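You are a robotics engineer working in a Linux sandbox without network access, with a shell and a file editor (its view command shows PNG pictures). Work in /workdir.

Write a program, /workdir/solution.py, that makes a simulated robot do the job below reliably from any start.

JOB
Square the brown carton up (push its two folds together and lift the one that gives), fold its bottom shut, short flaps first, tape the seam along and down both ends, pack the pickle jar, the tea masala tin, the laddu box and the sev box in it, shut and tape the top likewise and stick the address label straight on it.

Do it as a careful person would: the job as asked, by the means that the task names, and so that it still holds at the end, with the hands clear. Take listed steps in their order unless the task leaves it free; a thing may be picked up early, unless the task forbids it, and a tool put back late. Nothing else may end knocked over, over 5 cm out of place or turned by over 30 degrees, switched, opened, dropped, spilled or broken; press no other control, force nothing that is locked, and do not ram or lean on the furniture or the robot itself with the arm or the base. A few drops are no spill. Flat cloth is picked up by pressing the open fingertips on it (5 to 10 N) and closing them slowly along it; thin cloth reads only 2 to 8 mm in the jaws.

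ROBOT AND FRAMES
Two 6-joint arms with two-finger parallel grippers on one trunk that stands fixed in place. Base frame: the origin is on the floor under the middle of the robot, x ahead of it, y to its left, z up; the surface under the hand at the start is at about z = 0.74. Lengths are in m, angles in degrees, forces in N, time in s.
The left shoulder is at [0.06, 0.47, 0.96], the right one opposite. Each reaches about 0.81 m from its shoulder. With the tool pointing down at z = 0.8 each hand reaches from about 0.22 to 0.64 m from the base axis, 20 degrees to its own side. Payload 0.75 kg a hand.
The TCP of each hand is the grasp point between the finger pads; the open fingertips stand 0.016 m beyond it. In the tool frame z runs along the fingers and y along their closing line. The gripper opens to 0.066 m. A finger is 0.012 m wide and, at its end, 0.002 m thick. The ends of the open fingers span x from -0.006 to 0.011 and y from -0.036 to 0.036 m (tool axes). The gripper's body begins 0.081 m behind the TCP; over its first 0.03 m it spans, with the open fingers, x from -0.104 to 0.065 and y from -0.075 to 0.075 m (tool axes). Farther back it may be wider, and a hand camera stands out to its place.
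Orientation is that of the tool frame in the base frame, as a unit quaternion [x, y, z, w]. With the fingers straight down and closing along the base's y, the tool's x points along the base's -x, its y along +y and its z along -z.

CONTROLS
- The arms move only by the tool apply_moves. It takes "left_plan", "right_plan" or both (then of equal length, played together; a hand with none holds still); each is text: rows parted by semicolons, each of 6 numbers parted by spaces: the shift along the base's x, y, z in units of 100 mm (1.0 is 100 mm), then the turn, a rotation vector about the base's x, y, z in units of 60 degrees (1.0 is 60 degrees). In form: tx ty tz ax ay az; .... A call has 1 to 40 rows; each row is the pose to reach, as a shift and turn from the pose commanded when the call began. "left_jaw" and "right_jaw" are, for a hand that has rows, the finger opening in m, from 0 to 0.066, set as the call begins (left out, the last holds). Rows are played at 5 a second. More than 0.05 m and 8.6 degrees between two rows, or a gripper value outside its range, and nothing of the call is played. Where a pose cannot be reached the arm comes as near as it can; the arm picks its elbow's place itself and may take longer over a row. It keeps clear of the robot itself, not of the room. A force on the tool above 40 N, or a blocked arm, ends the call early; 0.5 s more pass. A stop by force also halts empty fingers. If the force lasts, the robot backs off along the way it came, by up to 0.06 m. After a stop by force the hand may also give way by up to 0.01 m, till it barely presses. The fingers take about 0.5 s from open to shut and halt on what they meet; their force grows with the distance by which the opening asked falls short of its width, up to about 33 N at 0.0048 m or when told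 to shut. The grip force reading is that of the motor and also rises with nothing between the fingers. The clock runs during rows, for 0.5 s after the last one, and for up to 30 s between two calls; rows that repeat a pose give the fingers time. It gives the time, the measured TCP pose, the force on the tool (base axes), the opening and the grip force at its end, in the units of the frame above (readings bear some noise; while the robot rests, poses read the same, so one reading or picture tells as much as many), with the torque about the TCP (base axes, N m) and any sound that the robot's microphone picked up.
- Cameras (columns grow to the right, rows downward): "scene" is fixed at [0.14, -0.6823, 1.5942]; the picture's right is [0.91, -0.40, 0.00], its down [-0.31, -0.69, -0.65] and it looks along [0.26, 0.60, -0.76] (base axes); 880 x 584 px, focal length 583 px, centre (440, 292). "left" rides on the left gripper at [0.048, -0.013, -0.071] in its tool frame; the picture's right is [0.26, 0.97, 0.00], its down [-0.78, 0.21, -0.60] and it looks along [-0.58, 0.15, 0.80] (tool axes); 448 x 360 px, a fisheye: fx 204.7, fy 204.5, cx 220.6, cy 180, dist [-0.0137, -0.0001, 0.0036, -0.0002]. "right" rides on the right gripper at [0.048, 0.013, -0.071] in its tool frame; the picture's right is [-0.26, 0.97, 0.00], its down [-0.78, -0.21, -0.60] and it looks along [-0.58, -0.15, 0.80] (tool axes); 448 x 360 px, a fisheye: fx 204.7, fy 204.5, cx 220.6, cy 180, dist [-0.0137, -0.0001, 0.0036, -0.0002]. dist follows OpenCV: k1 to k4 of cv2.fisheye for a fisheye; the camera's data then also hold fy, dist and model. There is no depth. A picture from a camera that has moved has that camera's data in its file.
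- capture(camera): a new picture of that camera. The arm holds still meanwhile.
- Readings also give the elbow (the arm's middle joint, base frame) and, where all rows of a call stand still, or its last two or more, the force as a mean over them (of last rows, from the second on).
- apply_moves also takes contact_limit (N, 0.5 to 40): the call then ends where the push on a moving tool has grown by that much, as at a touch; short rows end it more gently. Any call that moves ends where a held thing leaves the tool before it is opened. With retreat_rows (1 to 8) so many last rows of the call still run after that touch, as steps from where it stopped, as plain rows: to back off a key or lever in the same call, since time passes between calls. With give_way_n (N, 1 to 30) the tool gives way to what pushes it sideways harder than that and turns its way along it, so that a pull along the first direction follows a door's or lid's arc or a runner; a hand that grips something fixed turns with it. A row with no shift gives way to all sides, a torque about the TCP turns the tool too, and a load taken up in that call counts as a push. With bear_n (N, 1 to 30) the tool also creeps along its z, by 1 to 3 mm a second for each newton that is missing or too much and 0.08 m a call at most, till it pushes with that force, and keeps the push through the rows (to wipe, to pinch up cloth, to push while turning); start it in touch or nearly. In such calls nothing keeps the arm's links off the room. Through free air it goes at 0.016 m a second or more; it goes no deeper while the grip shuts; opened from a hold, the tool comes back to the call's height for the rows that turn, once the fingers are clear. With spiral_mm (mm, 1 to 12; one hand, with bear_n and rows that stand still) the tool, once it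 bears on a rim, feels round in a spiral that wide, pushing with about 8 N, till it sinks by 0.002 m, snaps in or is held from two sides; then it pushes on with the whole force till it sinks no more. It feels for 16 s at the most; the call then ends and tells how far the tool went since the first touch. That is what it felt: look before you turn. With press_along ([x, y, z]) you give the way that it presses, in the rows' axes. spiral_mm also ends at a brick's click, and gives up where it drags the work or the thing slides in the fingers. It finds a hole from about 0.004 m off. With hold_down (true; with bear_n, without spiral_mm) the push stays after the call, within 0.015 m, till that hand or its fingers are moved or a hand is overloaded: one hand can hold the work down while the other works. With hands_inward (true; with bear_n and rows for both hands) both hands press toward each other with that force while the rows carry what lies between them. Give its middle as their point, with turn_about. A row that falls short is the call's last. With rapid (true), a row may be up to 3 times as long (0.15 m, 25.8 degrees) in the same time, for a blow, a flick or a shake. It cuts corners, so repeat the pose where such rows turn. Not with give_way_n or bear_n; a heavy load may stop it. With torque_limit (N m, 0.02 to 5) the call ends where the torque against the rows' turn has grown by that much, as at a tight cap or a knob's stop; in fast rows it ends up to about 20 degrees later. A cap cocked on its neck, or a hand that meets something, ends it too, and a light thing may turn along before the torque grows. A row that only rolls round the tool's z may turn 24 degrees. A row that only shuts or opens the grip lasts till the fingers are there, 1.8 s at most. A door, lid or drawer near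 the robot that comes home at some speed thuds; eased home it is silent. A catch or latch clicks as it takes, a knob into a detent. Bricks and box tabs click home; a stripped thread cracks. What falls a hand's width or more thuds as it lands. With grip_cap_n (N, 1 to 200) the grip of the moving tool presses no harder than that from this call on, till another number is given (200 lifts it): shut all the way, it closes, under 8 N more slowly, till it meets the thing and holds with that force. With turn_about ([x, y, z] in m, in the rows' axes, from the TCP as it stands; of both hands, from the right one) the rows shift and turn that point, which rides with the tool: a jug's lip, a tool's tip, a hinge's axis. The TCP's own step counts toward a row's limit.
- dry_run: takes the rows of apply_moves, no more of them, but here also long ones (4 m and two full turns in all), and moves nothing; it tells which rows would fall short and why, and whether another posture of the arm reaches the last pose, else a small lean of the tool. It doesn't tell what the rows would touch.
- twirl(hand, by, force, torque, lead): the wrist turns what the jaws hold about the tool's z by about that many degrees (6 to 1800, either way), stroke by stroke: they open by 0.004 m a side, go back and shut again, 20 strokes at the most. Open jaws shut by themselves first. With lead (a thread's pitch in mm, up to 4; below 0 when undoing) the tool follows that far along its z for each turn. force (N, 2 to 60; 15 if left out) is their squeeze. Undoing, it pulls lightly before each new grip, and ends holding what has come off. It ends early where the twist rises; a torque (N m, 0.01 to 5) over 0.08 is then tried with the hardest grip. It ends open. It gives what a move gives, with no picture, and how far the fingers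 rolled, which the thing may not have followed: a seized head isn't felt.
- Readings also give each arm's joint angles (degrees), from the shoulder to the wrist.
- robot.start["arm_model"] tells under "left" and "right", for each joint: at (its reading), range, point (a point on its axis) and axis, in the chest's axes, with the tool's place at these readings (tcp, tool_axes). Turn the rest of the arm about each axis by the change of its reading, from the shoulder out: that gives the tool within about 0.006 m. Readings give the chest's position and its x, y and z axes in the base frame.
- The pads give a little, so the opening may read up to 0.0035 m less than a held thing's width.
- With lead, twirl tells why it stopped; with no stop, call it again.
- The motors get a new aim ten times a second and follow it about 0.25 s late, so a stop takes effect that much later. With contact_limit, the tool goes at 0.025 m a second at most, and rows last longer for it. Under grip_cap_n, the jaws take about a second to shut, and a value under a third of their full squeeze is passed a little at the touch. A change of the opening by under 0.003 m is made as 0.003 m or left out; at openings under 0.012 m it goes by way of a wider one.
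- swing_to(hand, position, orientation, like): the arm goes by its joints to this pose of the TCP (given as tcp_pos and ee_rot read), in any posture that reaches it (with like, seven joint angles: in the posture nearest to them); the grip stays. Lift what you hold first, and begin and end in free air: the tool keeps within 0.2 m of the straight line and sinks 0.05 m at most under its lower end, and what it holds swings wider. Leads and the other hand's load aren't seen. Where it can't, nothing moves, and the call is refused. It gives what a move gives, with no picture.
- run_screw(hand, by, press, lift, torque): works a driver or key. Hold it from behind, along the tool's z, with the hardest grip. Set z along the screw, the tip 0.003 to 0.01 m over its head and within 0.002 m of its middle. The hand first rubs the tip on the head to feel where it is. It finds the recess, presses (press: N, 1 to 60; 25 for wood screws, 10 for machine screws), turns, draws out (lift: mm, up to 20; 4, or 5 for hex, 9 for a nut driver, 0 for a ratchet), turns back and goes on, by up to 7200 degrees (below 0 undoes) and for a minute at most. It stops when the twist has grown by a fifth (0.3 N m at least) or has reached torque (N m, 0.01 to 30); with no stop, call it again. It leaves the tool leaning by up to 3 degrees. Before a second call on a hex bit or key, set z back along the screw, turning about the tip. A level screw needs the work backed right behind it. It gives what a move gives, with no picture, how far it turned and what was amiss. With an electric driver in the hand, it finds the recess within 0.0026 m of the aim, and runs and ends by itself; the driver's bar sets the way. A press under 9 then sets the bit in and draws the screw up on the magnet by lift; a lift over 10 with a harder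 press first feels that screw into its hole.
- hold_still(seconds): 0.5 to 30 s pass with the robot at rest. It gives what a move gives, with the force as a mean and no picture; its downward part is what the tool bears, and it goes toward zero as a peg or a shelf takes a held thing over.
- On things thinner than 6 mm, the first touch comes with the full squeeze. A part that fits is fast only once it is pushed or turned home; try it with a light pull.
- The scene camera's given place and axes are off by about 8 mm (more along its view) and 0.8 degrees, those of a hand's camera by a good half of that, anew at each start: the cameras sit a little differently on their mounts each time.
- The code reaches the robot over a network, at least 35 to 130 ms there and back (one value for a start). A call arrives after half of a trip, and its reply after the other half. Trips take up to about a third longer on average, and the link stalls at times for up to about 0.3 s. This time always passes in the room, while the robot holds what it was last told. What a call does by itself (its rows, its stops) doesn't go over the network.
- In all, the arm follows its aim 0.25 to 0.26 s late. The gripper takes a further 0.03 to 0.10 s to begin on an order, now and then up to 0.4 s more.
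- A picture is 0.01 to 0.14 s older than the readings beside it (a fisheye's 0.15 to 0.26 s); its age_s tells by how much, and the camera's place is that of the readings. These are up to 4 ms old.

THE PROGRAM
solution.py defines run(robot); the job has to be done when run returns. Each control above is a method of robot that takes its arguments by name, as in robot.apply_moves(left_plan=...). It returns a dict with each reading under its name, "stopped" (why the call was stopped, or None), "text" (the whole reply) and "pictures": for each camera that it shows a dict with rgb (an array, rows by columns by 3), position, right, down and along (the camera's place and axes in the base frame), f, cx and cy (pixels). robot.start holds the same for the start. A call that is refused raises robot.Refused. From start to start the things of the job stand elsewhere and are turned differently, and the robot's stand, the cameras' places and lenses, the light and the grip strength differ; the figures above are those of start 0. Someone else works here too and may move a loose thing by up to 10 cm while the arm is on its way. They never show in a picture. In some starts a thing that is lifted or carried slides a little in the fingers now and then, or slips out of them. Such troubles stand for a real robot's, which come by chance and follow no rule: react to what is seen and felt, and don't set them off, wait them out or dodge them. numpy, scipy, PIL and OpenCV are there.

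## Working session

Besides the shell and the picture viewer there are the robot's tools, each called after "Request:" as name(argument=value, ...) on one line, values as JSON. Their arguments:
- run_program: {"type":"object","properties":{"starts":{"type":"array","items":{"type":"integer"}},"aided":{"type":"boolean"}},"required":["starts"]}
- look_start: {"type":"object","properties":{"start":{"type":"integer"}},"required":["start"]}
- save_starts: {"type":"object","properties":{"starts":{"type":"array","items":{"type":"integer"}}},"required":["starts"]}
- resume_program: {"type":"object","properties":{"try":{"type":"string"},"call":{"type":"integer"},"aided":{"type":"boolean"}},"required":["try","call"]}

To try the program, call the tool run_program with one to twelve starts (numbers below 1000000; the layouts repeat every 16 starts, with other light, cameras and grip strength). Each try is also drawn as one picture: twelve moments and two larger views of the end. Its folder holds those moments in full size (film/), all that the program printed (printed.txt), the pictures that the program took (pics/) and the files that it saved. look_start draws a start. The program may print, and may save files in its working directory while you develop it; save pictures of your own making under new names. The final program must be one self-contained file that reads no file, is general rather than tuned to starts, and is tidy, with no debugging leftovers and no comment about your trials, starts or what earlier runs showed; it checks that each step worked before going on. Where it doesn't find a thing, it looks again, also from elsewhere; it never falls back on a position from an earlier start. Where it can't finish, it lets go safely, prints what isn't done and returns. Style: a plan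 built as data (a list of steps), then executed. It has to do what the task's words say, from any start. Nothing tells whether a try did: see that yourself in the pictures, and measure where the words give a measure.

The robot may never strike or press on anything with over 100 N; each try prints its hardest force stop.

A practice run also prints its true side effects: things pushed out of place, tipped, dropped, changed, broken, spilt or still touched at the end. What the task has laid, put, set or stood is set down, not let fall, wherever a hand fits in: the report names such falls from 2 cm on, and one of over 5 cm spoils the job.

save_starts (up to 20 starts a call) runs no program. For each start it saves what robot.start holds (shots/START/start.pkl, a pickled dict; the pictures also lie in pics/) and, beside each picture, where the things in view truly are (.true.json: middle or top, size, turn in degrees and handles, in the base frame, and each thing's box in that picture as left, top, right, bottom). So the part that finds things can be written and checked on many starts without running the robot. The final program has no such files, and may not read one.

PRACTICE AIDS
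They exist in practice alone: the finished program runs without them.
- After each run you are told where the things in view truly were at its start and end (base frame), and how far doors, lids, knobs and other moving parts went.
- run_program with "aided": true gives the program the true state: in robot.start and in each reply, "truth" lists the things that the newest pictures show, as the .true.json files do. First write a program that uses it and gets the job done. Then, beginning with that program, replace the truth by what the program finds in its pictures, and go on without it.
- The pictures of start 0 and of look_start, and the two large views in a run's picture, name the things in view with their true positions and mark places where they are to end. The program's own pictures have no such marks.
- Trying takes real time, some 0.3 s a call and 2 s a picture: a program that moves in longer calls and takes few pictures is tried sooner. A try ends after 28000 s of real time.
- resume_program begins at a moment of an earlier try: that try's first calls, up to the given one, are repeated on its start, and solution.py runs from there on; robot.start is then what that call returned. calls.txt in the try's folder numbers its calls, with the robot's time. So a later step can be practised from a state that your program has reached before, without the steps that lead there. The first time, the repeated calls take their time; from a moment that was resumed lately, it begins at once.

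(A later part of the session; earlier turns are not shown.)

```bash
cd /workdir; cat src/g_things.py src/h_job.py src/z_plan.py
```

```text
# ---------------------------------------------------------------- the other things

JAR, TIN, LADDU, SEV = GOODS = ("pickle jar", "tea masala tin", "laddu box", "sev box")
GUN, LABEL = "tape gun", "address label"
TRAY = TABLE + 0.004
LABEL_SIZE = vec(0.114, 0.076, 0.0006)

# The hand that looks after a thing, the height of its frame at rest, the turns it may have and its parts from the bottom up.
Thing = namedtuple("Thing", "hand level yaws parts")
THINGS = {
    JAR: Thing("left", TRAY + 0.036, [0], [drum((0, 0, 0), 0.026, 0.072), drum((0, 0, 0.029), 0.0225, 0.014, "red")]),
    TIN: Thing("left", TRAY + 0.035, [0], [drum((0, 0, 0), 0.028, 0.07), drum((0, 0, 0.03), 0.028, 0.01, "green")]),
    LADDU: Thing("left", TRAY + 0.02, [0, 60, 120], [block((0, 0, 0), (0.05, 0.085, 0.04), "pink")]),
    SEV: Thing("left", TRAY + 0.0225, [0, 60, 120], [block((0, 0, 0), (0.045, 0.08, 0.045), "blue")]),
    GUN: Thing("right", TABLE + 0.029, [-30, -10, 10, 30], [
        block((-0.02, 0.008, 0), (0.066, 0.042, 0.052)), block((-0.11, 0.04, -0.027), (0.16, 0.06, 0.004)),
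        Solid(Pose((-0.235, 0.034, -0.001), turn(Y, 90)), (0.014, 0.011, 0.065), 0.006, "red"),
        drum((-0.11, 0.0605, 0), 0.052, 0.048, "orange"), drum((-0.11, 0.0605, 0.0235), 0.0365, 0.002, "red")]),
    LABEL: Thing("right", TABLE + 0.075, [-30, -10, 10, 30], [
        block((0.026, 0, -0.038), (0.118, 0.12, 0.074), "dark"), block((0, 0, 0), LABEL_SIZE, "white")]),
}
ZONES = {"left": ((0.46, 0.33), (0.2, 0.26)), "right": ((0.48, -0.38), (0.26, 0.26))}


def parts_at(name, pose):
    return [part.placed(pose) for part in THINGS[name].parts]


def find_thing(views, name, near=None, reach=0.12):
    """Where a thing rests, within reach of a pose or anywhere on its side of the table, and how well it fits there."""
    thing = THINGS[name]

    def score(values):
        return overlap(views, parts_at(name, flat_pose(*values, thing.level)))
    middle, half = (near.p, (reach, reach)) if near else ZONES[thing.hand]
    grid = product(*(middle[i] + np.arange(-half[i], half[i] + 0.001, 0.02) for i in (0, 1)),
                   thing.yaws if reach else [heading(near.R[:, 0])])
    rough = max((climb(score, start, (0.015, 0.015, 15)) for start in sorted(grid, key=score)[-4:]), key=lambda c: c[1])[0]
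    values, quality = fit_edges(views, lambda values: parts_at(name, flat_pose(*values)), (*rough, thing.level),
                                vec(0.01, 0.01, 10, 0.003))
    return flat_pose(*values[:3], np.clip(values[3], thing.level - 0.007, thing.level + 0.005)), quality


def find_held(view, name, expected, pivot, spread):
    """The pose of a thing in the hand, given how far it may have shifted in its own axes and turned about a point of it."""
    def pose(values):
        return expected @ Pose(pivot).nudged(values) @ Pose(-pivot)
    rough = climb(lambda values: overlap([view], parts_at(name, pose(values))) - 3 * np.sum((values / spread) ** 2),
                  np.zeros(6), spread)[0]
    values, quality = fit_edges([view], lambda values: parts_at(name, pose(values)), rough, spread)
    return pose(values), quality


def find_table_edge(views):
    """A point of the table's front edge and the direction from it across the table."""
    edge = []
    for view in views:
        table, points = from_above(view, view.colours["table"] * (1 - view.hidden), TABLE, (0.29, 0.0), (0.13, 0.4), 0.004)
        seen = from_above(view, 1.0 - view.hidden, TABLE, (0.29, 0.0), (0.13, 0.4), 0.004)[0] > 0.99
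        for column, shown, line in zip(table.T > 0.5, seen.T, points.swapaxes(0, 1)):
            first = int(np.argmax(np.convolve(column, np.ones(5), "valid") == 5))
            if first > 3 and shown[first - 4:first].all():
                edge.append(line[first])
    if len(edge) < 20:
        return None
    edge = np.array(edge)
    lines = [Pose(point, turn(Z, yaw)) for point in edge[::4] for yaw in np.arange(-20, 20.1, 2)]
    return max(lines, key=lambda line: (np.abs((edge - line.p) @ line.R[:, 0]) < 0.005).sum())


# ---------------------------------------------------------------- what is known, and looking

class Job(Rig):
    """The rig together with what is known of the things round it."""

    def __init__(self, robot):
        super().__init__(robot)
        self.mounts = {hand: self.read(hand).inv() @ View(robot.start["pictures"][hand]).pose for hand in HANDS}
        self.carton = self.edge = None
        self.views = []
        self.guesses = []
        self.places = {}
        self.homes = {}
        self.held = {}
        self.attempt = 0

    def note_carton(self, carton):
        self.carton = carton
        self.solids.update({name: [solid] for name, solid in zip(PANELS, carton.solids())})

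    def note_thing(self, name, pose):
        self.places[name] = pose
        self.solids[name] = parts_at(name, pose)

    def note_held(self, hand, name, grip, balls):
        """Takes note of a thing in a hand: the tool's pose in the thing's frame, and balls that cover the thing."""
        self.held[hand] = (name, grip)
        self.load[hand] = np.c_[grip.inv() @ balls[:, :3], balls[:, 3]]
        if name != LABEL:
            self.solids.pop(name, None)

    def note_let_go(self, hand):
        self.held.pop(hand, None)
        self.load[hand] = np.zeros((0, 4))

    def holds(self, name):
        return self.held.get(THINGS[name].hand, [None])[0] == name

    def open_jaws(self, *hands):
        return {hand: 0.066 for hand in hands if hand not in self.held}

    def carton_room(self, carton):
        """The least gap between the carton, were it so, and the things round it or the edge of the table."""
        points = carton.points()
        gaps = [solid.distance(points).min() for name, solids in self.solids.items()
                if name not in PANELS + ("table",) for solid in solids]
        feet = points[points[:, 2] < TABLE + 0.008]
        return min(gaps + list((feet - self.edge.p) @ self.edge.R[:, 0] + 0.04))

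    def vantage(self, hand, target, azimuth, dip, distance, beside=None):
        """A tool pose from which the hand's camera sees a target, looking about that way and that far down."""
        def legs(hand, swing, rise, roll, further):
            R = turn(Z, azimuth + swing) @ turn(Y, dip + rise) @ turn(X, roll)
            camera = tool(target - (distance + further) * R[:, 0], R[:, 0], -R[:, 2]) @ Pose(R=turn(X, -22))
            return [Leg([camera @ self.mounts[hand].inv()], 0.066)]
        options = product((0, -20, 20), (0, -12, 12), range(-150, 151, 30), (0, 0.05))
        option = self.choose(hand, options, legs, lambda swing, rise, roll, further: 1e-4 * (abs(swing) + abs(rise)) + 0.05 * further, beside)
        return legs(hand, *option)[0].poses[0]

    def peek(self, hand, target, azimuth, dip, distance):
        self.travel(**{hand: self.vantage(hand, target, azimuth, dip, distance)}, jaws=self.open_jaws(hand), rest=2)
        return self.view(hand)

    def look(self, *guesses):
        """Looks at the carton with both hands, if need be from several sides, and takes note of how it is."""
        guesses = guesses or tuple(dict.fromkeys([self.carton, *self.guesses]))
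        self.guesses += guesses
        self.note_carton(guesses[0])
        target, views = self.carton.pose.p + 0.02 * Z, []
        for swing, dip, distance in ((0, 52, 0.28), (20, 65, 0.3), (-20, 42, 0.33)):
            poses, beside = {}, np.array([[(0, 0, 0, 0)]])
            for hand in HANDS:
                azimuth = heading(target - shoulder(hand)) - SIDE[hand] * swing
                poses[hand] = self.vantage(hand, target, azimuth, dip, distance, beside)
                beside = self.sweep(hand, Leg([poses[hand]], 0.066))
            self.travel(**poses, jaws=self.open_jaws(*HANDS), rest=2)
            views += [self.view(hand) for hand in HANDS]
            carton, quality = track_carton(views, guesses)
            if quality < 0.38:
                carton, quality = track_carton(views, [roam(views, guess) for guess in guesses])
            if quality >= 0.38:
                self.note_carton(carton)
                self.views, self.guesses = views, [carton]
                return carton
        raise Failure("the carton can't be made out")

    def scan(self, hand):
        """Pictures that between them show a hand's side of the table."""
        targets = [vec(*ZONES[hand][0], TABLE + 0.04) + shift * X for shift in (-0.06, 0.09)]
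        return [self.peek(hand, target, heading(target - shoulder(hand)), 75, 0.3) for target in targets]

    def find(self, name):
        """Looks for a thing close up where it was, else on its whole side of the table, and takes note of it."""
        hand = THINGS[name].hand
        for dip in (75, 60, 85):
            near = self.places[name]
            target = near @ THINGS[name].parts[-1].pose.p
            pose, quality = find_thing([self.peek(hand, target, heading(target - shoulder(hand)), dip, 0.2)], name, near)
            if quality < 0.4:
                pose, quality = find_thing(self.scan(hand), name)
            if quality > 0.3:
                self.note_thing(name, pose)
                if pose.gap(near)[0] < 0.04:
                    return pose
        raise Failure(f"the {name} can't be found")

    def confirm(self, name):
        """Makes sure, from where the hand is, that a thing still rests where it did. Returns its pose."""
        known = self.places[name]
        pose, quality = find_thing([self.view(THINGS[name].hand)], name, known, 0)
        if quality < 0.35 or pose.gap(known)[0] > 0.02:
            raise Failure(f"the {name} isn't where it was")
        self.note_thing(name, pose)
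        return pose

    def confirm_carton(self, *hands):
        """Makes sure, from where the hands are, that the carton is still where it was."""
        carton, quality = track_carton([self.view(hand) for hand in hands], [self.carton], rigid=True)
        if quality < 0.35 or carton.pose.gap(self.carton.pose)[0] > 0.015:
            raise Failure("the carton isn't where it was")
        self.note_carton(carton)

    def park(self, *hands):
        away = [hand for hand in hands if self.goal(hand).gap(parked(hand))[0] > 0.03]
        if away:
            self.travel(**{hand: parked(hand) for hand in away})


def attitudes(out, leans, sways=range(-45, 46, 15), rolls=range(0, 360, 45)):
    """Options for a hand that points down: the way out, its lean toward that and across it, and its roll."""
    return list(product([heading(out)], leans, sways, rolls))


def attitude(azimuth, lean, sway, roll):
    return turn(Z, azimuth) @ turn(X, -sway) @ turn(Y, lean) @ turn(Z, roll) @ turn(Y, 180)


def tips_at(point, R):
    """The tool's pose with the middle of its fingertips at a point."""
    return Pose(point, R).ahead(-0.016)


def calibrate(job):
    """Looks at the flat carton from many sides with both hands, and so learns its place and the arms' errors."""
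    rough, score = max((search_flat(job.view(camera)) for camera in ("scene", "right")), key=lambda find: find[1])
    sightings, views = [], []
    for hand in HANDS[::-1]:
        job.park(other(hand))
        for pose in survey_poses(hand, rough.p, job.mounts[hand]):
            if sum(sighting["hand"] == hand for sighting in sightings) < 7:
                job.move(**{hand: pose}, speed=0.2, spin=40, by_joints=True, rest=2)
                views.append((hand, job.view(hand)))
                sightings += filter(None, [sight_flat(views[-1][1], hand)])
    if min(sum(sighting["hand"] == hand for sighting in sightings) for hand in HANDS) < 4:
        raise Failure("the flat carton can't be made out")
    errors, flat, misfits = solve_errors(sightings, sightings[-1]["rough"])
    LOG('calibrated', flat.p, heading(flat.R[:, 0]), misfits.round(1), [errors[h].values for h in HANDS])
    if (misfits > 8).sum() > 2:
        raise Failure("the pictures of the flat carton don't agree")
    job.errors = errors
    for hand, view in views:
        view.pose = errors[hand].true_camera(view.read, view.joints)
    job.edge = find_table_edge([view for _, view in views])
    if job.edge is None:
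        raise Failure("the edge of the table can't be made out")
    job.note_carton(Carton(*flat.p[:2], heading(flat.R[:, 0]), 2.0, roll=90.0))


def survey(job):
    """Finds the goods, the tape gun and the label."""
    for hand in HANDS:
        views = job.scan(hand)
        for name in (name for name, thing in THINGS.items() if thing.hand == hand):
            pose, quality = find_thing(views, name)
            job.note_thing(name, pose)
            if quality < 0.4:
                job.find(name)


# ---------------------------------------------------------------- the plan

def close_end(end):
    return [(f"bring the carton to the tape gun for its {end}", bring_to_tape),
            (f"fold the {end}'s short flaps", fold_short_flaps),
            (f"fold the {end}'s long flaps", fold_long_flaps),
            (f"tape the {end}", tape_seam)]


PLAN = [("find the flat carton", calibrate),
        ("find the other things", survey),
        ("square the carton up", square_up),
        ("stand it bottom up", stand_up),
        *close_end("bottom"),
        ("tip the carton over", tip_over),
        ("stand it on its bottom", stand_up),
        ("spread the short flaps", spread_flaps, "left", "right"),
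        ("spread the long flaps", spread_flaps, "far", "near"),
        *[(f"pack the {name}", pack, name) for name in GOODS],
        ("see that all is packed", check_packing),
        ("raise the long flaps", raise_flaps, "far", "near"),
        ("raise the short flaps", raise_flaps, "left", "right"),
        *close_end("top"),
        ("stick the label on", stick_label),
        ("press the label down", smooth_label),
        ("take the hands away", Job.park, *HANDS)]


def withdraw(job):
    """Lets go of the carton, puts back what the hands hold and takes them clear of everything."""
    job.wait(1.5)
    for hand in HANDS:
        job.sync(hand)
    for hand, (name, _) in list(job.held.items()):
        if name != LABEL and job.width(hand) < 0.012:
            job.note_let_go(hand)
            job.note_thing(name, job.places[name])
    empty = [hand for hand in HANDS if hand not in job.held]
    if empty:
        job.move(jaws={hand: job.width(hand) + 0.012 for hand in empty}, rest=3, grip_cap_n=200)
    job.back_off(*HANDS)
    if "left" in job.held:
        put_back(job)
    job.park("left")
    if job.holds(GUN):
        put_gun_back(job)
    job.park("right")


def carry_out(job, step, *arguments):
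    """Does a step, starting afresh if it fails. Returns what stood in the way in the end, if anything."""
    for job.attempt in range(5):
        try:
            if job.attempt:
                withdraw(job)
                if job.carton:
                    job.look()
            step(job, *arguments)
            return None
        except Exception as failure:
            LOG(*troubled(job, failure))
            trouble = failure
    return trouble


def give_up(job, trouble, index):
    for _ in range(3):
        with suppress(Exception):
            withdraw(job)
            break
    print(f"Stopped, as {trouble}. Not done:", "; ".join(words for words, *_ in PLAN[index:]))


def run(robot):
    job = Job(robot)
    for index, (_, *step) in enumerate(PLAN):
        trouble = carry_out(job, *step)
        if trouble:
            return give_up(job, trouble, index)
    print("The carton is packed, taped and labelled.")
```

Request:
run_program(starts=[0,2,3,4,5,9,13,14], aided=true)

```text
start 0: the program ran to its end; ended at 383 s after 168 calls; force stops 0; side effects: none; picture: runs/076_start0/film.png
truly, at the start (base frame, m): pickle jar middle [0.554, 0.392, 0.78], turned -71.0 degrees; brown carton inside top [0.425, -0.029, 0.813], turned -79.0 degrees; tea masala tin middle [0.573, 0.298, 0.779], turned -85.0 degrees; laddu box middle [0.453, 0.372, 0.764], turned -76.0 degrees; sev box middle [0.472, 0.278, 0.766], turned -76.0 degrees; address label middle [0.427, -0.499, 0.815], turned -95.0 degrees; brown carton left bottom flap middle [0.381, -0.002, 0.748], turned to 0.0 degrees (shut 90.0, open 0.0); brown carton front bottom flap middle [0.384, -0.037, 0.742], turned to 0.0 degrees (shut 90.0, open 0.0); brown carton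 back bottom flap middle [0.411, -0.174, 0.751], turned to 0.0 degrees (shut 90.0, open 0.0); brown carton left wall middle [0.46, 0.013, 0.748], turned to 2.0 degrees (shut 90.0, open 0.0); brown carton right bottom flap middle [0.421, -0.208, 0.744], turned to -0.0 degrees (shut 90.0, open 0.0); brown carton back wall middle [0.493, -0.158, 0.751], turned to 178.0 degrees (shut 90.0, open 0.0); yellow tray middle [0.51, 0.334, 0.746], turned -79.0 degrees; brown carton left top flap middle [0.538, 0.029, 0.748], turned to 0.0 degrees (shut 90.0, open 0.0); brown carton front top flap middle [0.549, -0.005, 0.742], turned to 0.0 degrees (shut 90.0, open 0.0); brown carton back top flap middle [0.575, -0.142, 0.751], turned to 0.0 degrees (shut 90.0, open 0.0)
truly, at the end (base frame, m): brown carton middle [0.367, -0.133, 0.859], turned -33.0 degrees; pickle jar middle [0.554, 0.392, 0.78], turned -71.0 degrees; brown carton inside top [0.406, -0.073, 0.901], turned -33.0 degrees; tea masala tin middle [0.573, 0.298, 0.779], turned -85.0 degrees; laddu box middle [0.453, 0.372, 0.764], turned -76.0 degrees; sev box middle [0.472, 0.278, 0.766], turned -76.0 degrees; address label middle [0.427, -0.499, 0.815], turned -95.0 degrees; label feeder middle [0.453, -0.501, 0.777], turned -95.0 degrees; brown carton front bottom flap middle [0.366, -0.134, 0.943], turned to -1.4 degrees (shut 90.0, open 0.0); red tape gun middle [0.486, -0.357, 0.769], turned -11.0 degrees; yellow tray middle [0.51, 0.334, 0.746], turned -79.0 degrees; brown carton right bottom flap middle [0.47, -0.113, 0.911], turned to 76.8 degrees (shut 90.0, open 0.0); brown carton right wall middle [0.498, -0.133, 0.859], turned to 87.3 degrees (shut 90.0, open 0.0); brown carton front top flap middle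 [0.367, -0.133, 0.775], turned to 0.8 degrees (shut 90.0, open 0.0); brown carton left bottom flap middle [0.347, -0.037, 0.912], turned to 75.9 degrees (shut 90.0, open 0.0); brown carton right top flap middle [0.498, -0.133, 0.779], turned to -0.0 degrees (shut 90.0, open 0.0)
truly, parts that move: brown carton left bottom flap turns from 90 (shut) to 0 (open) degrees: 0 at the start, -3.1 to 128.3 on the way, 75.9 at the end; brown carton front bottom flap turns from 90 (shut) to 0 (open) degrees: 0 at the start, -1.4 to 0.4 on the way, -1.4 at the end; brown carton back bottom flap turns from 90 (shut) to 0 (open) degrees: 0 at the start, -1.5 to 0 on the way, -1.4 at the end; brown carton left wall turns from 90 (shut) to 0 (open) degrees: 2 at the start, 2 to 134.7 on the way, 87.3 at the end; brown carton right bottom flap turns from 90 (shut) to 0 (open) degrees: -0 at the start, -0.1 to 128 on the way, 76.8 at the end; brown carton back wall turns from 90 (shut) to 0 (open) degrees: 178 at the start, 45.3 to 178 on the way, 92.7 at the end; brown carton left top flap turns from 90 (shut) to 0 (open) degrees: 0 at the start, 0 to 0 on the way, -0 at the end; brown carton front top flap turns from 90 (shut) to 0 (open) degrees: 0 at the start, 0 to 0.8 on the way, 0.8 at the end
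Stopped, as the short flaps don't stay folded. Not done: fold the bottom's short flaps; fold the bottom's long flaps; tape the bottom; tip the carton over; stand it on its bottom; spread the short flaps; spread the long flaps; pack the pickle jar; pack the tea masala tin; pack the laddu box; pack the sev box; see that all is packed; raise the long flaps; raise the short flaps; bring the carton to the tape gun for its top; fold the top's short flaps; fold the top's long flaps; tape the top; stick the label on; press the label down; take the hands away

start 2: the program ran to its end; ended at 305 s after 165 calls; force stops 3, the hardest at 51 N; side effects: none; picture: runs/076_start2/film.png
truly, at the start (base frame, m): brown carton middle [0.393, 0.153, 0.742], turned -62.0 degrees; pickle jar middle [0.377, 0.381, 0.78], turned 110.0 degrees; brown carton inside top [0.356, 0.133, 0.813], turned -62.0 degrees; tea masala tin middle [0.356, 0.474, 0.779], turned 96.0 degrees; laddu box middle [0.477, 0.402, 0.764], turned 105.0 degrees; sev box middle [0.457, 0.496, 0.766], turned 105.0 degrees; address label middle [0.44, -0.348, 0.815], turned -90.0 degrees; brown carton front bottom flap middle [0.319, 0.113, 0.742], turned to 0.0 degrees (shut 90.0, open 0.0); brown carton back bottom flap middle [0.385, -0.01, 0.751], turned to 0.0 degrees (shut 90.0, open 0.0); brown carton left bottom flap middle [0.306, 0.146, 0.748], turned to 0.0 degrees (shut 90.0, open 0.0); brown carton right bottom flap middle [0.405, -0.039, 0.744], turned to -0.0 degrees (shut 90.0, open 0.0); brown carton back wall middle [0.459, 0.029, 0.751], turned to 178.0 degrees (shut 90.0, open 0.0); brown carton left wall middle [0.377, 0.184, 0.748], turned to 2.0 degrees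 (shut 90.0, open 0.0); brown carton right wall middle [0.476, -0.002, 0.744], turned to 2.0 degrees (shut 90.0, open 0.0); yellow tray middle [0.42, 0.439, 0.746], turned 102.0 degrees; brown carton front top flap middle [0.467, 0.192, 0.742], turned to 0.0 degrees (shut 90.0, open 0.0)
truly, at the end (base frame, m): brown carton middle [0.44, 0.107, 0.742], turned -70.0 degrees; pickle jar middle [0.377, 0.381, 0.78], turned 110.0 degrees; brown carton inside top [0.401, 0.093, 0.813], turned -70.0 degrees; tea masala tin middle [0.356, 0.474, 0.779], turned 96.0 degrees; laddu box middle [0.477, 0.402, 0.764], turned 105.0 degrees; sev box middle [0.457, 0.496, 0.766], turned 105.0 degrees; address label middle [0.44, -0.348, 0.815], turned -90.0 degrees; yellow tray middle [0.42, 0.439, 0.746], turned 102.0 degrees; label feeder middle [0.466, -0.347, 0.777], turned -90.0 degrees; red tape gun middle [0.433, -0.199, 0.769], turned -13.0 degrees; folded yellow t-shirt middle [0.484, -0.659, 0.77], turned -89.0 degrees; folded yellow t-shirt middle [0.487, -0.655, 0.75], turned -91.0 degrees; brown carton left wall middle [0.428, 0.14, 0.748], turned to 2.0 degrees (shut 90.0, open 0.0); brown carton left top flap middle [0.503, 0.167, 0.748], turned to 0.0 degrees (shut 90.0, open 0.0); brown carton left bottom flap middle [0.353, 0.113, 0.748], turned to 0.0 degrees (shut 90.0, open 0.0); brown carton front top flap middle [0.519, 0.136, 0.742], turned to 0.1 degrees (shut 90.0, open 0.0)
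truly, parts that move: brown carton front bottom flap turns from 90 (shut) to 0 (open) degrees: 0 at the start, 0 to 0.1 on the way, 0.1 at the end; brown carton back bottom flap turns from 90 (shut) to 0 (open) degrees: 0 at the start, 0 to 0 on the way, 0 at the end; brown carton left bottom flap turns from 90 (shut) to 0 (open) degrees: 0 at the start, 0 to 0 on the way, 0 at the end; brown carton right bottom flap turns from 90 (shut) to 0 (open) degrees: -0 at the start, -0 to -0 on the way, 0 at the end; brown carton back wall turns from 90 (shut) to 0 (open) degrees: 178 at the start, 178 to 178 on the way, 178 at the end; brown carton left wall turns from 90 (shut) to 0 (open) degrees: 2 at the start, 2 to 2 on the way, 2 at the end; brown carton right wall turns from 90 (shut) to 0 (open) degrees: 2 at the start, 2 to 2 on the way, 2 at the end; brown carton front top flap turns from 90 (shut) to 0 (open) degrees: 0 at the start, 0 to 0.1 on the way, 0.1 at the end
Stopped, as the fold did not lift. Not done: square the carton up; stand it bottom up; bring the carton to the tape gun for its bottom; fold the bottom's short flaps; fold the bottom's long flaps; tape the bottom; tip the carton over; stand it on its bottom; spread the short flaps; spread the long flaps; pack the pickle jar; pack the tea masala tin; pack the laddu box; pack the sev box; see that all is packed; raise the long flaps; raise the short flaps; bring the carton to the tape gun for its top; fold the top's short flaps; fold the top's long flaps; tape the top; stick the label on; press the label down; take the hands away

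start 3: the program ran to its end; ended at 298 s after 192 calls; force stops 0; side effects: snack tray was pushed out of place; picture: runs/076_start3/film.png
truly, at the start (base frame, m): brown carton middle [0.425, -0.01, 0.742], turned -90.0 degrees; pickle jar middle [0.368, 0.274, 0.78], turned 53.0 degrees; brown carton inside top [0.382, -0.01, 0.813], turned -90.0 degrees; tea masala tin middle [0.436, 0.341, 0.779], turned 39.0 degrees; laddu box middle [0.44, 0.2, 0.764], turned 48.0 degrees; sev box middle [0.509, 0.268, 0.766], turned 48.0 degrees; address label middle [0.393, -0.495, 0.815], turned -90.0 degrees; brown carton back bottom flap middle [0.341, -0.15, 0.751], turned to 0.0 degrees (shut 90.0, open 0.0); brown carton back wall middle [0.425, -0.15, 0.751], turned to 178.0 degrees (shut 90.0, open 0.0); brown carton front bottom flap middle [0.341, -0.01, 0.742], turned to 0.0 degrees (shut 90.0, open 0.0); yellow tray middle [0.441, 0.268, 0.746], turned 45.0 degrees; brown carton left bottom flap middle [0.345, 0.025, 0.748], turned to 0.0 degrees (shut 90.0, open 0.0); brown carton left wall middle [0.424, 0.025, 0.748], turned to 2.0 degrees (shut 90.0, open 0.0); brown carton back top flap middle [0.508, -0.15, 0.751], turned to 0.0 degrees (shut 90.0, open 0.0); brown carton front top flap middle [0.508, -0.01, 0.742], turned to 0.0 degrees (shut 90.0, open 0.0); brown carton left top flap middle [0.504, 0.025, 0.748], turned to 0.0 degrees (shut 90.0, open 0.0)
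truly, at the end (base frame, m): brown carton middle [0.46, 0.081, 0.742], turned -80.0 degrees; pickle jar middle [0.365, 0.328, 0.78], turned 60.0 degrees; brown carton inside top [0.418, 0.074, 0.813], turned -80.0 degrees; tea masala tin middle [0.425, 0.401, 0.779], turned 46.0 degrees; laddu box middle [0.443, 0.274, 0.764], turned 56.0 degrees; sev box middle [0.505, 0.337, 0.766], turned 54.0 degrees; address label middle [0.393, -0.495, 0.815], turned -90.0 degrees; label feeder middle [0.419, -0.495, 0.777], turned -90.0 degrees; red tape gun middle [0.46, -0.354, 0.769], turned 0.0 degrees; yellow tray middle [0.437, 0.335, 0.746], turned 52.0 degrees; brown carton left bottom flap middle [0.375, 0.102, 0.748], turned to 0.2 degrees (shut 90.0, open 0.0); brown carton right bottom flap middle [0.411, -0.105, 0.744], turned to 0.0 degrees (shut 90.0, open 0.0); brown carton left wall middle [0.454, 0.116, 0.748], turned to 2.0 degrees (shut 90.0, open 0.0)
truly, parts that move: brown carton back bottom flap turns from 90 (shut) to 0 (open) degrees: 0 at the start, 0 to 0.6 on the way, 0.4 at the end; brown carton back wall turns from 90 (shut) to 0 (open) degrees: 178 at the start, 178 to 178 on the way, 178 at the end; brown carton front bottom flap turns from 90 (shut) to 0 (open) degrees: 0 at the start, 0 to 0.2 on the way, 0.1 at the end; brown carton left bottom flap turns from 90 (shut) to 0 (open) degrees: 0 at the start, 0 to 0.3 on the way, 0.2 at the end; brown carton left wall turns from 90 (shut) to 0 (open) degrees: 2 at the start, 2 to 2.1 on the way, 2 at the end; brown carton back top flap turns from 90 (shut) to 0 (open) degrees: 0 at the start, 0 to 0.6 on the way, 0.5 at the end; brown carton front top flap turns from 90 (shut) to 0 (open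) degrees: 0 at the start, 0 to 0.2 on the way, 0.1 at the end; brown carton left top flap turns from 90 (shut) to 0 (open) degrees: 0 at the start, 0 to 0.3 on the way, 0.2 at the end
Stopped, as the fold did not lift. Not done: square the carton up; stand it bottom up; bring the carton to the tape gun for its bottom; fold the bottom's short flaps; fold the bottom's long flaps; tape the bottom; tip the carton over; stand it on its bottom; spread the short flaps; spread the long flaps; pack the pickle jar; pack the tea masala tin; pack the laddu box; pack the sev box; see that all is packed; raise the long flaps; raise the short flaps; bring the carton to the tape gun for its top; fold the top's short flaps; fold the top's long flaps; tape the top; stick the label on; press the label down; take the hands away

start 4: the program ran to its end; ended at 340 s after 183 calls; force stops 0; side effects: none; picture: runs/076_start4/film.png
truly, at the start (base frame, m): brown carton middle [0.367, 0.077, 0.742], turned -79.0 degrees; pickle jar middle [0.462, 0.375, 0.78], turned -164.0 degrees; brown carton inside top [0.326, 0.069, 0.813], turned -79.0 degrees; tea masala tin middle [0.367, 0.362, 0.779], turned -178.0 degrees; laddu box middle [0.449, 0.477, 0.764], turned -169.0 degrees; sev box middle [0.354, 0.464, 0.766], turned -169.0 degrees; address label middle [0.387, -0.401, 0.815], turned -85.0 degrees; brown carton front bottom flap middle [0.285, 0.061, 0.742], turned to 0.0 degrees (shut 90.0, open 0.0); brown carton back bottom flap middle [0.31, -0.076, 0.751], turned to 0.0 degrees (shut 90.0, open 0.0); brown carton left bottom flap middle [0.282, 0.096, 0.748], turned to 0.0 degrees (shut 90.0, open 0.0); brown carton back wall middle [0.393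, -0.061, 0.751], turned to 178.0 degrees (shut 90.0, open 0.0); brown carton left wall middle [0.361, 0.111, 0.748], turned to 2.0 degrees (shut 90.0, open 0.0); yellow tray middle [0.408, 0.423, 0.746], turned -172.0 degrees; brown carton front top flap middle [0.45, 0.092, 0.742], turned to 0.0 degrees (shut 90.0, open 0.0); brown carton back top flap middle [0.475, -0.046, 0.751], turned to 0.0 degrees (shut 90.0, open 0.0); brown carton left top flap middle [0.439, 0.126, 0.748], turned to 0.0 degrees (shut 90.0, open 0.0)
truly, at the end (base frame, m): brown carton middle [0.316, 0.007, 0.859], turned -89.0 degrees; pickle jar middle [0.462, 0.375, 0.78], turned -164.0 degrees; brown carton inside top [0.387, 0.008, 0.901], turned -89.0 degrees; tea masala tin middle [0.367, 0.362, 0.779], turned -178.0 degrees; laddu box middle [0.449, 0.477, 0.764], turned -169.0 degrees; sev box middle [0.354, 0.464, 0.766], turned -169.0 degrees; address label middle [0.387, -0.401, 0.815], turned -85.0 degrees; label feeder middle [0.413, -0.399, 0.777], turned -85.0 degrees; yellow tray middle [0.408, 0.423, 0.746], turned -172.0 degrees; red tape gun middle [0.41, -0.248, 0.769], turned -2.0 degrees; brown carton left bottom flap middle [0.386, 0.115, 0.939], turned to 1.0 degrees (shut 90.0, open 0.0); brown carton right bottom flap middle [0.389, -0.098, 0.939], turned to -0.8 degrees (shut 90.0, open 0.0); brown carton left wall middle [0.386, 0.116, 0.859], turned to 90.9 degrees (shut 90.0, open 0.0); brown carton right wall middle [0.389, -0.098, 0.859], turned to 90.9 degrees (shut 90.0, open 0.0); folded yellow t-shirt middle [0.433, -0.709, 0.77], turned -89.0 degrees; folded yellow t-shirt middle [0.437, -0.705, 0.75], turned -91.0 degrees
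truly, parts that move: brown carton front bottom flap turns from 90 (shut) to 0 (open) degrees: 0 at the start, 0 to 0.4 on the way, 0.4 at the end; brown carton back bottom flap turns from 90 (shut) to 0 (open) degrees: 0 at the start, 0 to 0 on the way, 0 at the end; brown carton left bottom flap turns from 90 (shut) to 0 (open) degrees: 0 at the start, -0.9 to 2.9 on the way, 1 at the end; brown carton back wall turns from 90 (shut) to 0 (open) degrees: 178 at the start, 45 to 178 on the way, 89.1 at the end; brown carton left wall turns from 90 (shut) to 0 (open) degrees: 2 at the start, 2 to 135 on the way, 90.9 at the end; brown carton front top flap turns from 90 (shut) to 0 (open) degrees: 0 at the start, 0 to 4 on the way, 4 at the end; brown carton back top flap turns from 90 (shut) to 0 (open) degrees: 0 at the start, 0 to 0.1 on the way, 0.1 at the end; brown carton left top flap turns from 90 (shut) to 0 (open) degrees: 0 at the start, 0 to 0 on the way, 0 at the end
Stopped, as the carton can't be made out. Not done: stand it bottom up; bring the carton to the tape gun for its bottom; fold the bottom's short flaps; fold the bottom's long flaps; tape the bottom; tip the carton over; stand it on its bottom; spread the short flaps; spread the long flaps; pack the pickle jar; pack the tea masala tin; pack the laddu box; pack the sev box; see that all is packed; raise the long flaps; raise the short flaps; bring the carton to the tape gun for its top; fold the top's short flaps; fold the top's long flaps; tape the top; stick the label on; press the label down; take the hands away

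start 5: the program ran to its end; ended at 1167 s after 554 calls; force stops 2, the hardest at 60 N; side effects: none; picture: runs/076_start5/film.png
truly, at the start (base frame, m): pickle jar middle [0.531, 0.226, 0.78], turned 168.0 degrees; brown carton inside top [0.364, 0.035, 0.813], turned -87.0 degrees; tea masala tin middle [0.441, 0.259, 0.779], turned 154.0 degrees; laddu box middle [0.567, 0.322, 0.764], turned 163.0 degrees; sev box middle [0.477, 0.356, 0.766], turned 163.0 degrees; address label middle [0.383, -0.459, 0.815], turned -84.0 degrees; brown carton back bottom flap middle [0.33, -0.107, 0.751], turned to 0.0 degrees (shut 90.0, open 0.0); brown carton front bottom flap middle [0.323, 0.033, 0.742], turned to 0.0 degrees (shut 90.0, open 0.0); brown carton left bottom flap middle [0.325, 0.068, 0.748], turned to 0.0 degrees (shut 90.0, open 0.0); brown carton right bottom flap middle [0.336, -0.142, 0.744], turned to -0.0 degrees (shut 90.0, open 0.0); brown carton back wall middle [0.414, -0.102, 0.751], turned to 178.0 degrees (shut 90.0, open 0.0); brown carton left wall middle [0.404, 0.072, 0.748], turned to 2.0 degrees (shut 90.0, open 0.0); yellow tray middle [0.505, 0.294, 0.746], turned 160.0 degrees; brown carton right wall middle [0.416, -0.138, 0.744], turned to 2.0 degrees (shut 90.0, open 0.0); brown carton left top flap middle [0.484, 0.077, 0.748], turned to 0.0 degrees (shut 90.0, open 0.0); brown carton back top flap middle [0.498, -0.098, 0.751], turned to 0.0 degrees (shut 90.0, open 0.0)
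truly, at the end (base frame, m): brown carton middle [0.43, 0.001, 0.79], turned -34.0 degrees; address label middle [0.396, -0.037, 0.84], turned -122.0 degrees; label feeder middle [0.409, -0.456, 0.777], turned -84.0 degrees; red tape gun middle [0.453, -0.287, 0.769], turned -8.0 degrees; yellow tray middle [0.505, 0.294, 0.746], turned 160.0 degrees; brown carton back top flap middle [0.371, -0.09, 0.838], turned to 90.2 degrees (shut 90.0, open 0.0); brown carton back wall middle [0.352, -0.12, 0.79], turned to 90.4 degrees (shut 90.0, open 0.0); brown carton right top flap middle [0.45, -0.099, 0.834], turned to 89.9 degrees (shut 90.0, open 0.0); brown carton right wall middle [0.48, -0.119, 0.79], turned to 89.6 degrees (shut 90.0, open 0.0); brown carton front top flap middle [0.411, -0.029, 0.838], turned to 90.2 degrees (shut 90.0, open 0.0); folded yellow t-shirt middle [0.483, -0.759, 0.77], turned -89.0 degrees; brown carton left top flap middle [0.332, -0.02, 0.834], turned to 89.9 degrees (shut 90.0, open 0.0)
truly, parts that move: brown carton back bottom flap turns from 90 (shut) to 0 (open) degrees: 0 at the start, -1.5 to 90.3 on the way, 90 at the end; brown carton front bottom flap turns from 90 (shut) to 0 (open) degrees: 0 at the start, -1.5 to 90.3 on the way, 90 at the end; brown carton left bottom flap turns from 90 (shut) to 0 (open) degrees: 0 at the start, -2.5 to 131.6 on the way, 89.7 at the end; brown carton right bottom flap turns from 90 (shut) to 0 (open) degrees: -0 at the start, -2.1 to 136.3 on the way, 89.7 at the end; brown carton back wall turns from 90 (shut) to 0 (open) degrees: 178 at the start, 47.2 to 178 on the way, 90.4 at the end; brown carton left wall turns from 90 (shut) to 0 (open) degrees: 2 at the start, 2 to 132.8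 on the way, 89.6 at the end; brown carton right wall turns from 90 (shut) to 0 (open) degrees: 2 at the start, 2 to 132.8 on the way, 89.6 at the end; brown carton left top flap turns from 90 (shut) to 0 (open) degrees: 0 at the start, -83.3 to 101 on the way, 89.9 at the end
Stopped, as a move was stopped in row 3 (right hand): the force on the tool passed its limit at 60 N (the readings are from after the stop). Not done: stick the label on; press the label down; take the hands away

start 9: the program ran to its end; ended at 595 s after 273 calls; force stops 5, the hardest at 58 N; side effects: none; picture: runs/076_start9/film.png
truly, at the start (base frame, m): brown carton middle [0.376, 0.048, 0.742], turned -65.0 degrees; pickle jar middle [0.431, 0.287, 0.78], turned 123.0 degrees; brown carton inside top [0.338, 0.03, 0.813], turned -65.0 degrees; tea masala tin middle [0.391, 0.375, 0.779], turned 109.0 degrees; laddu box middle [0.525, 0.331, 0.764], turned 118.0 degrees; sev box middle [0.484, 0.418, 0.766], turned 118.0 degrees; address label middle [0.332, -0.454, 0.815], turned -100.0 degrees; brown carton back bottom flap middle [0.361, -0.114, 0.751], turned to 0.0 degrees (shut 90.0, open 0.0); brown carton back wall middle [0.436, -0.078, 0.751], turned to 178.0 degrees (shut 90.0, open 0.0); brown carton right bottom flap middle [0.379, -0.144, 0.744], turned to -0.0 degrees (shut 90.0, open 0.0); brown carton front bottom flap middle [0.3, 0.012, 0.742], turned to 0.0 degrees (shut 90.0, open 0.0); brown carton left bottom flap middle [0.289, 0.046, 0.748], turned to 0.0 degrees (shut 90.0, open 0.0); brown carton left wall middle [0.361, 0.08, 0.748], turned to 2.0 degrees (shut 90.0, open 0.0); brown carton back top flap middle [0.512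, -0.042, 0.751], turned to 0.0 degrees (shut 90.0, open 0.0); brown carton front top flap middle [0.452, 0.084, 0.742], turned to 0.0 degrees (shut 90.0, open 0.0); brown carton left top flap middle [0.433, 0.114, 0.748], turned to 0.0 degrees (shut 90.0, open 0.0)
truly, at the end (base frame, m): brown carton middle [0.436, -0.143, 0.859], turned -14.0 degrees; pickle jar middle [0.431, 0.287, 0.78], turned 123.0 degrees; brown carton inside top [0.453, -0.073, 0.901], turned -14.0 degrees; tea masala tin middle [0.391, 0.375, 0.779], turned 109.0 degrees; laddu box middle [0.525, 0.331, 0.764], turned 118.0 degrees; sev box middle [0.484, 0.418, 0.766], turned 118.0 degrees; address label middle [0.332, -0.454, 0.815], turned -100.0 degrees; label feeder middle [0.357, -0.458, 0.777], turned -100.0 degrees; red tape gun middle [0.419, -0.3, 0.769], turned 4.0 degrees; yellow tray middle [0.461, 0.354, 0.746], turned 115.0 degrees; brown carton front bottom flap middle [0.443, -0.116, 0.929], turned to 51.4 degrees (shut 90.0, open 0.0); brown carton left bottom flap middle [0.386, -0.057, 0.904], turned to 88.0 degrees (shut 90.0, open 0.0); brown carton front top flap middle [0.436, -0.142, 0.775], turned to 2.0 degrees (shut 90.0, open 0.0); brown carton right bottom flap middle [0.525, -0.09, 0.904], turned to 88.1 degrees (shut 90.0, open 0.0); brown carton left wall middle [0.352, -0.047, 0.859], turned to 88.4 degrees (shut 90.0, open 0.0); folded yellow t-shirt middle [0.433, -0.759, 0.77], turned -89.0 degrees
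truly, parts that move: brown carton back bottom flap turns from 90 (shut) to 0 (open) degrees: 0 at the start, -0.4 to 90.3 on the way, 51.9 at the end; brown carton back wall turns from 90 (shut) to 0 (open) degrees: 178 at the start, 45.7 to 178 on the way, 91.6 at the end; brown carton right bottom flap turns from 90 (shut) to 0 (open) degrees: -0 at the start, -0.5 to 130.4 on the way, 88.1 at the end; brown carton front bottom flap turns from 90 (shut) to 0 (open) degrees: 0 at the start, -1 to 88.1 on the way, 51.4 at the end; brown carton left bottom flap turns from 90 (shut) to 0 (open) degrees: 0 at the start, -2 to 126.6 on the way, 88 at the end; brown carton left wall turns from 90 (shut) to 0 (open) degrees: 2 at the start, 2 to 134.3 on the way, 88.4 at the end; brown carton back top flap turns from 90 (shut) to 0 (open) degrees: 0 at the start, 0 to 7.8 on the way, 1.5 at the end; brown carton front top flap turns from 90 (shut) to 0 (open) degrees: 0 at the start, -5.1 to 5.6 on the way, 2 at the end
Stopped, as a move was stopped in row 5 (right hand): the force on the tool passed its limit at 47 N (the readings are from after the stop). Not done: tape the bottom; tip the carton over; stand it on its bottom; spread the short flaps; spread the long flaps; pack the pickle jar; pack the tea masala tin; pack the laddu box; pack the sev box; see that all is packed; raise the long flaps; raise the short flaps; bring the carton to the tape gun for its top; fold the top's short flaps; fold the top's long flaps; tape the top; stick the label on; press the label down; take the hands away

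start 13: the program ran to its end; ended at 411 s after 228 calls; force stops 0; side effects: none; picture: runs/076_start13/film.png
truly, at the start (base frame, m): pickle jar middle [0.524, 0.267, 0.78], turned -152.0 degrees; brown carton inside top [0.329, -0.025, 0.813], turned -75.0 degrees; tea masala tin middle [0.434, 0.234, 0.779], turned -166.0 degrees; laddu box middle [0.489, 0.364, 0.764], turned -157.0 degrees; sev box middle [0.399, 0.331, 0.766], turned -157.0 degrees; address label middle [0.402, -0.495, 0.815], turned -94.0 degrees; brown carton back bottom flap middle [0.325, -0.171, 0.751], turned to 0.0 degrees (shut 90.0, open 0.0); brown carton back wall middle [0.406, -0.15, 0.751], turned to 178.0 degrees (shut 90.0, open 0.0); brown carton front bottom flap middle [0.289, -0.036, 0.742], turned to 0.0 degrees (shut 90.0, open 0.0); brown carton left bottom flap middle [0.284, -0.001, 0.748], turned to 0.0 degrees (shut 90.0, open 0.0); brown carton left wall middle [0.361, 0.02, 0.748], turned to 2.0 degrees (shut 90.0, open 0.0); brown carton back top flap middle [0.487, -0.128, 0.751], turned to 0.0 degrees (shut 90.0, open 0.0); brown carton front top flap middle [0.451, 0.007, 0.742], turned to 0.0 degrees (shut 90.0, open 0.0); brown carton left top flap middle [0.438, 0.04, 0.748], turned to 0.0 degrees (shut 90.0, open 0.0); red tape gun middle [0.417, -0.345, 0.769], turned -4.0 degrees; leaflet middle [0.696, -0.137, 0.873], turned -92.0 degrees
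truly, at the end (base frame, m): brown carton middle [0.309, 0.016, 0.859], turned -89.0 degrees; pickle jar middle [0.524, 0.267, 0.78], turned -152.0 degrees; brown carton inside top [0.381, 0.017, 0.901], turned -89.0 degrees; tea masala tin middle [0.434, 0.234, 0.779], turned -166.0 degrees; laddu box middle [0.489, 0.364, 0.764], turned -157.0 degrees; sev box middle [0.399, 0.331, 0.766], turned -157.0 degrees; address label middle [0.402, -0.495, 0.815], turned -94.0 degrees; label feeder middle [0.428, -0.496, 0.777], turned -94.0 degrees; red tape gun middle [0.417, -0.345, 0.769], turned -4.0 degrees; brown carton left bottom flap middle [0.379, 0.118, 0.939], turned to 1.4 degrees (shut 90.0, open 0.0); yellow tray middle [0.46, 0.302, 0.746], turned -160.0 degrees; brown carton right bottom flap middle [0.383, -0.094, 0.939], turned to 0.0 degrees (shut 90.0, open 0.0); brown carton left wall middle [0.379, 0.119, 0.859], turned to 86.2 degrees (shut 90.0, open 0.0); brown carton right wall middle [0.383, -0.094, 0.859], turned to 86.2 degrees (shut 90.0, open 0.0); brown carton left top flap middle [0.379, 0.119, 0.779], turned to 0.0 degrees (shut 90.0, open 0.0); brown carton right top flap middle [0.383, -0.094, 0.779], turned to -0.0 degrees (shut 90.0, open 0.0)
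truly, parts that move: brown carton back bottom flap turns from 90 (shut) to 0 (open) degrees: 0 at the start, 0 to 0.8 on the way, 0.8 at the end; brown carton back wall turns from 90 (shut) to 0 (open) degrees: 178 at the start, 48.4 to 178 on the way, 93.8 at the end; brown carton front bottom flap turns from 90 (shut) to 0 (open) degrees: 0 at the start, 0 to 0.7 on the way, 0.7 at the end; brown carton left bottom flap turns from 90 (shut) to 0 (open) degrees: 0 at the start, 0 to 3.2 on the way, 1.4 at the end; brown carton left wall turns from 90 (shut) to 0 (open) degrees: 2 at the start, 2 to 131.6 on the way, 86.2 at the end; brown carton back top flap turns from 90 (shut) to 0 (open) degrees: 0 at the start, 0 to 0 on the way, 0 at the end; brown carton front top flap turns from 90 (shut) to 0 (open) degrees: 0 at the start, 0 to 0 on the way, 0 at the end; brown carton left top flap turns from 90 (shut) to 0 (open) degrees: 0 at the start, 0 to 0 on the way, 0 at the end
Stopped, as the carton can't be made out. Not done: stand it bottom up; bring the carton to the tape gun for its bottom; fold the bottom's short flaps; fold the bottom's long flaps; tape the bottom; tip the carton over; stand it on its bottom; spread the short flaps; spread the long flaps; pack the pickle jar; pack the tea masala tin; pack the laddu box; pack the sev box; see that all is packed; raise the long flaps; raise the short flaps; bring the carton to the tape gun for its top; fold the top's short flaps; fold the top's long flaps; tape the top; stick the label on; press the label down; take the hands away

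start 14: the program ran to its end; ended at 393 s after 213 calls; force stops 0; side effects: none; picture: runs/076_start14/film.png
truly, at the start (base frame, m): brown carton middle [0.452, 0.076, 0.742], turned -104.0 degrees; pickle jar middle [0.48, 0.287, 0.78], turned 162.0 degrees; brown carton inside top [0.411, 0.086, 0.813], turned -104.0 degrees; tea masala tin middle [0.394, 0.33, 0.779], turned 148.0 degrees; laddu box middle [0.526, 0.379, 0.764], turned 157.0 degrees; sev box middle [0.44, 0.422, 0.766], turned 157.0 degrees; address label middle [0.374, -0.402, 0.815], turned -93.0 degrees; brown carton back bottom flap middle [0.337, -0.039, 0.751], turned to 0.0 degrees (shut 90.0, open 0.0); brown carton back wall middle [0.418, -0.06, 0.751], turned to 178.0 degrees (shut 90.0, open 0.0); brown carton front bottom flap middle [0.37, 0.096, 0.742], turned to 0.0 degrees (shut 90.0, open 0.0); brown carton left bottom flap middle [0.383, 0.129, 0.748], turned to 0.0 degrees (shut 90.0, open 0.0); brown carton back top flap middle [0.5, -0.08, 0.751], turned to 0.0 degrees (shut 90.0, open 0.0); brown carton left wall middle [0.46, 0.11, 0.748], turned to 2.0 degrees (shut 90.0, open 0.0); brown carton front top flap middle [0.533, 0.056, 0.742], turned to 0.0 degrees (shut 90.0, open 0.0); brown carton left top flap middle [0.538, 0.091, 0.748], turned to 0.0 degrees (shut 90.0, open 0.0); yellow tray middle [0.462, 0.357, 0.746], turned 154.0 degrees
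truly, at the end (base frame, m): brown carton middle [0.315, 0.01, 0.859], turned -90.0 degrees; pickle jar middle [0.479, 0.288, 0.78], turned 161.0 degrees; tea masala tin middle [0.393, 0.331, 0.779], turned 147.0 degrees; laddu box middle [0.526, 0.38, 0.764], turned 156.0 degrees; sev box middle [0.44, 0.423, 0.766], turned 156.0 degrees; address label middle [0.374, -0.402, 0.815], turned -93.0 degrees; label feeder middle [0.4, -0.404, 0.777], turned -93.0 degrees; yellow tray middle [0.461, 0.359, 0.746], turned 153.0 degrees; brown carton left bottom flap middle [0.387, 0.115, 0.939], turned to 1.4 degrees (shut 90.0, open 0.0); brown carton right bottom flap middle [0.387, -0.098, 0.939], turned to -0.8 degrees (shut 90.0, open 0.0); brown carton left wall middle [0.387, 0.116, 0.859], turned to 89.6 degrees (shut 90.0, open 0.0); brown carton right wall middle [0.387, -0.098, 0.859], turned to 89.6 degrees (shut 90.0, open 0.0); red tape gun middle [0.523, -0.23, 0.769], turned 8.0 degrees; brown carton left top flap middle [0.387, 0.116, 0.779], turned to -0.2 degrees (shut 90.0, open 0.0); brown carton right top flap middle [0.387, -0.097, 0.779], turned to 0.3 degrees (shut 90.0, open 0.0); folded yellow t-shirt middle [0.534, -0.709, 0.77], turned -89.0 degrees
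truly, parts that move: brown carton back bottom flap turns from 90 (shut) to 0 (open) degrees: 0 at the start, 0 to 0 on the way, 0 at the end; brown carton back wall turns from 90 (shut) to 0 (open) degrees: 178 at the start, 45 to 178 on the way, 90.4 at the end; brown carton front bottom flap turns from 90 (shut) to 0 (open) degrees: 0 at the start, 0 to 0.4 on the way, 0.4 at the end; brown carton left bottom flap turns from 90 (shut) to 0 (open) degrees: 0 at the start, -0.1 to 3.8 on the way, 1.4 at the end; brown carton back top flap turns from 90 (shut) to 0 (open) degrees: 0 at the start, 0 to 0.1 on the way, 0.1 at the end; brown carton left wall turns from 90 (shut) to 0 (open) degrees: 2 at the start, 2 to 135 on the way, 89.6 at the end; brown carton front top flap turns from 90 (shut) to 0 (open) degrees: 0 at the start, 0 to 1.9 on the way, 1.9 at the end; brown carton left top flap turns from 90 (shut) to 0 (open) degrees: 0 at the start, -0.2 to 0 on the way, -0.2 at the end
Stopped, as the carton can't be made out. Not done: stand it bottom up; bring the carton to the tape gun for its bottom; fold the bottom's short flaps; fold the bottom's long flaps; tape the bottom; tip the carton over; stand it on its bottom; spread the short flaps; spread the long flaps; pack the pickle jar; pack the tea masala tin; pack the laddu box; pack the sev box; see that all is packed; raise the long flaps; raise the short flaps; bring the carton to the tape gun for its top; fold the top's short flaps; fold the top's long flaps; tape the top; stick the label on; press the label down; take the hands away
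```

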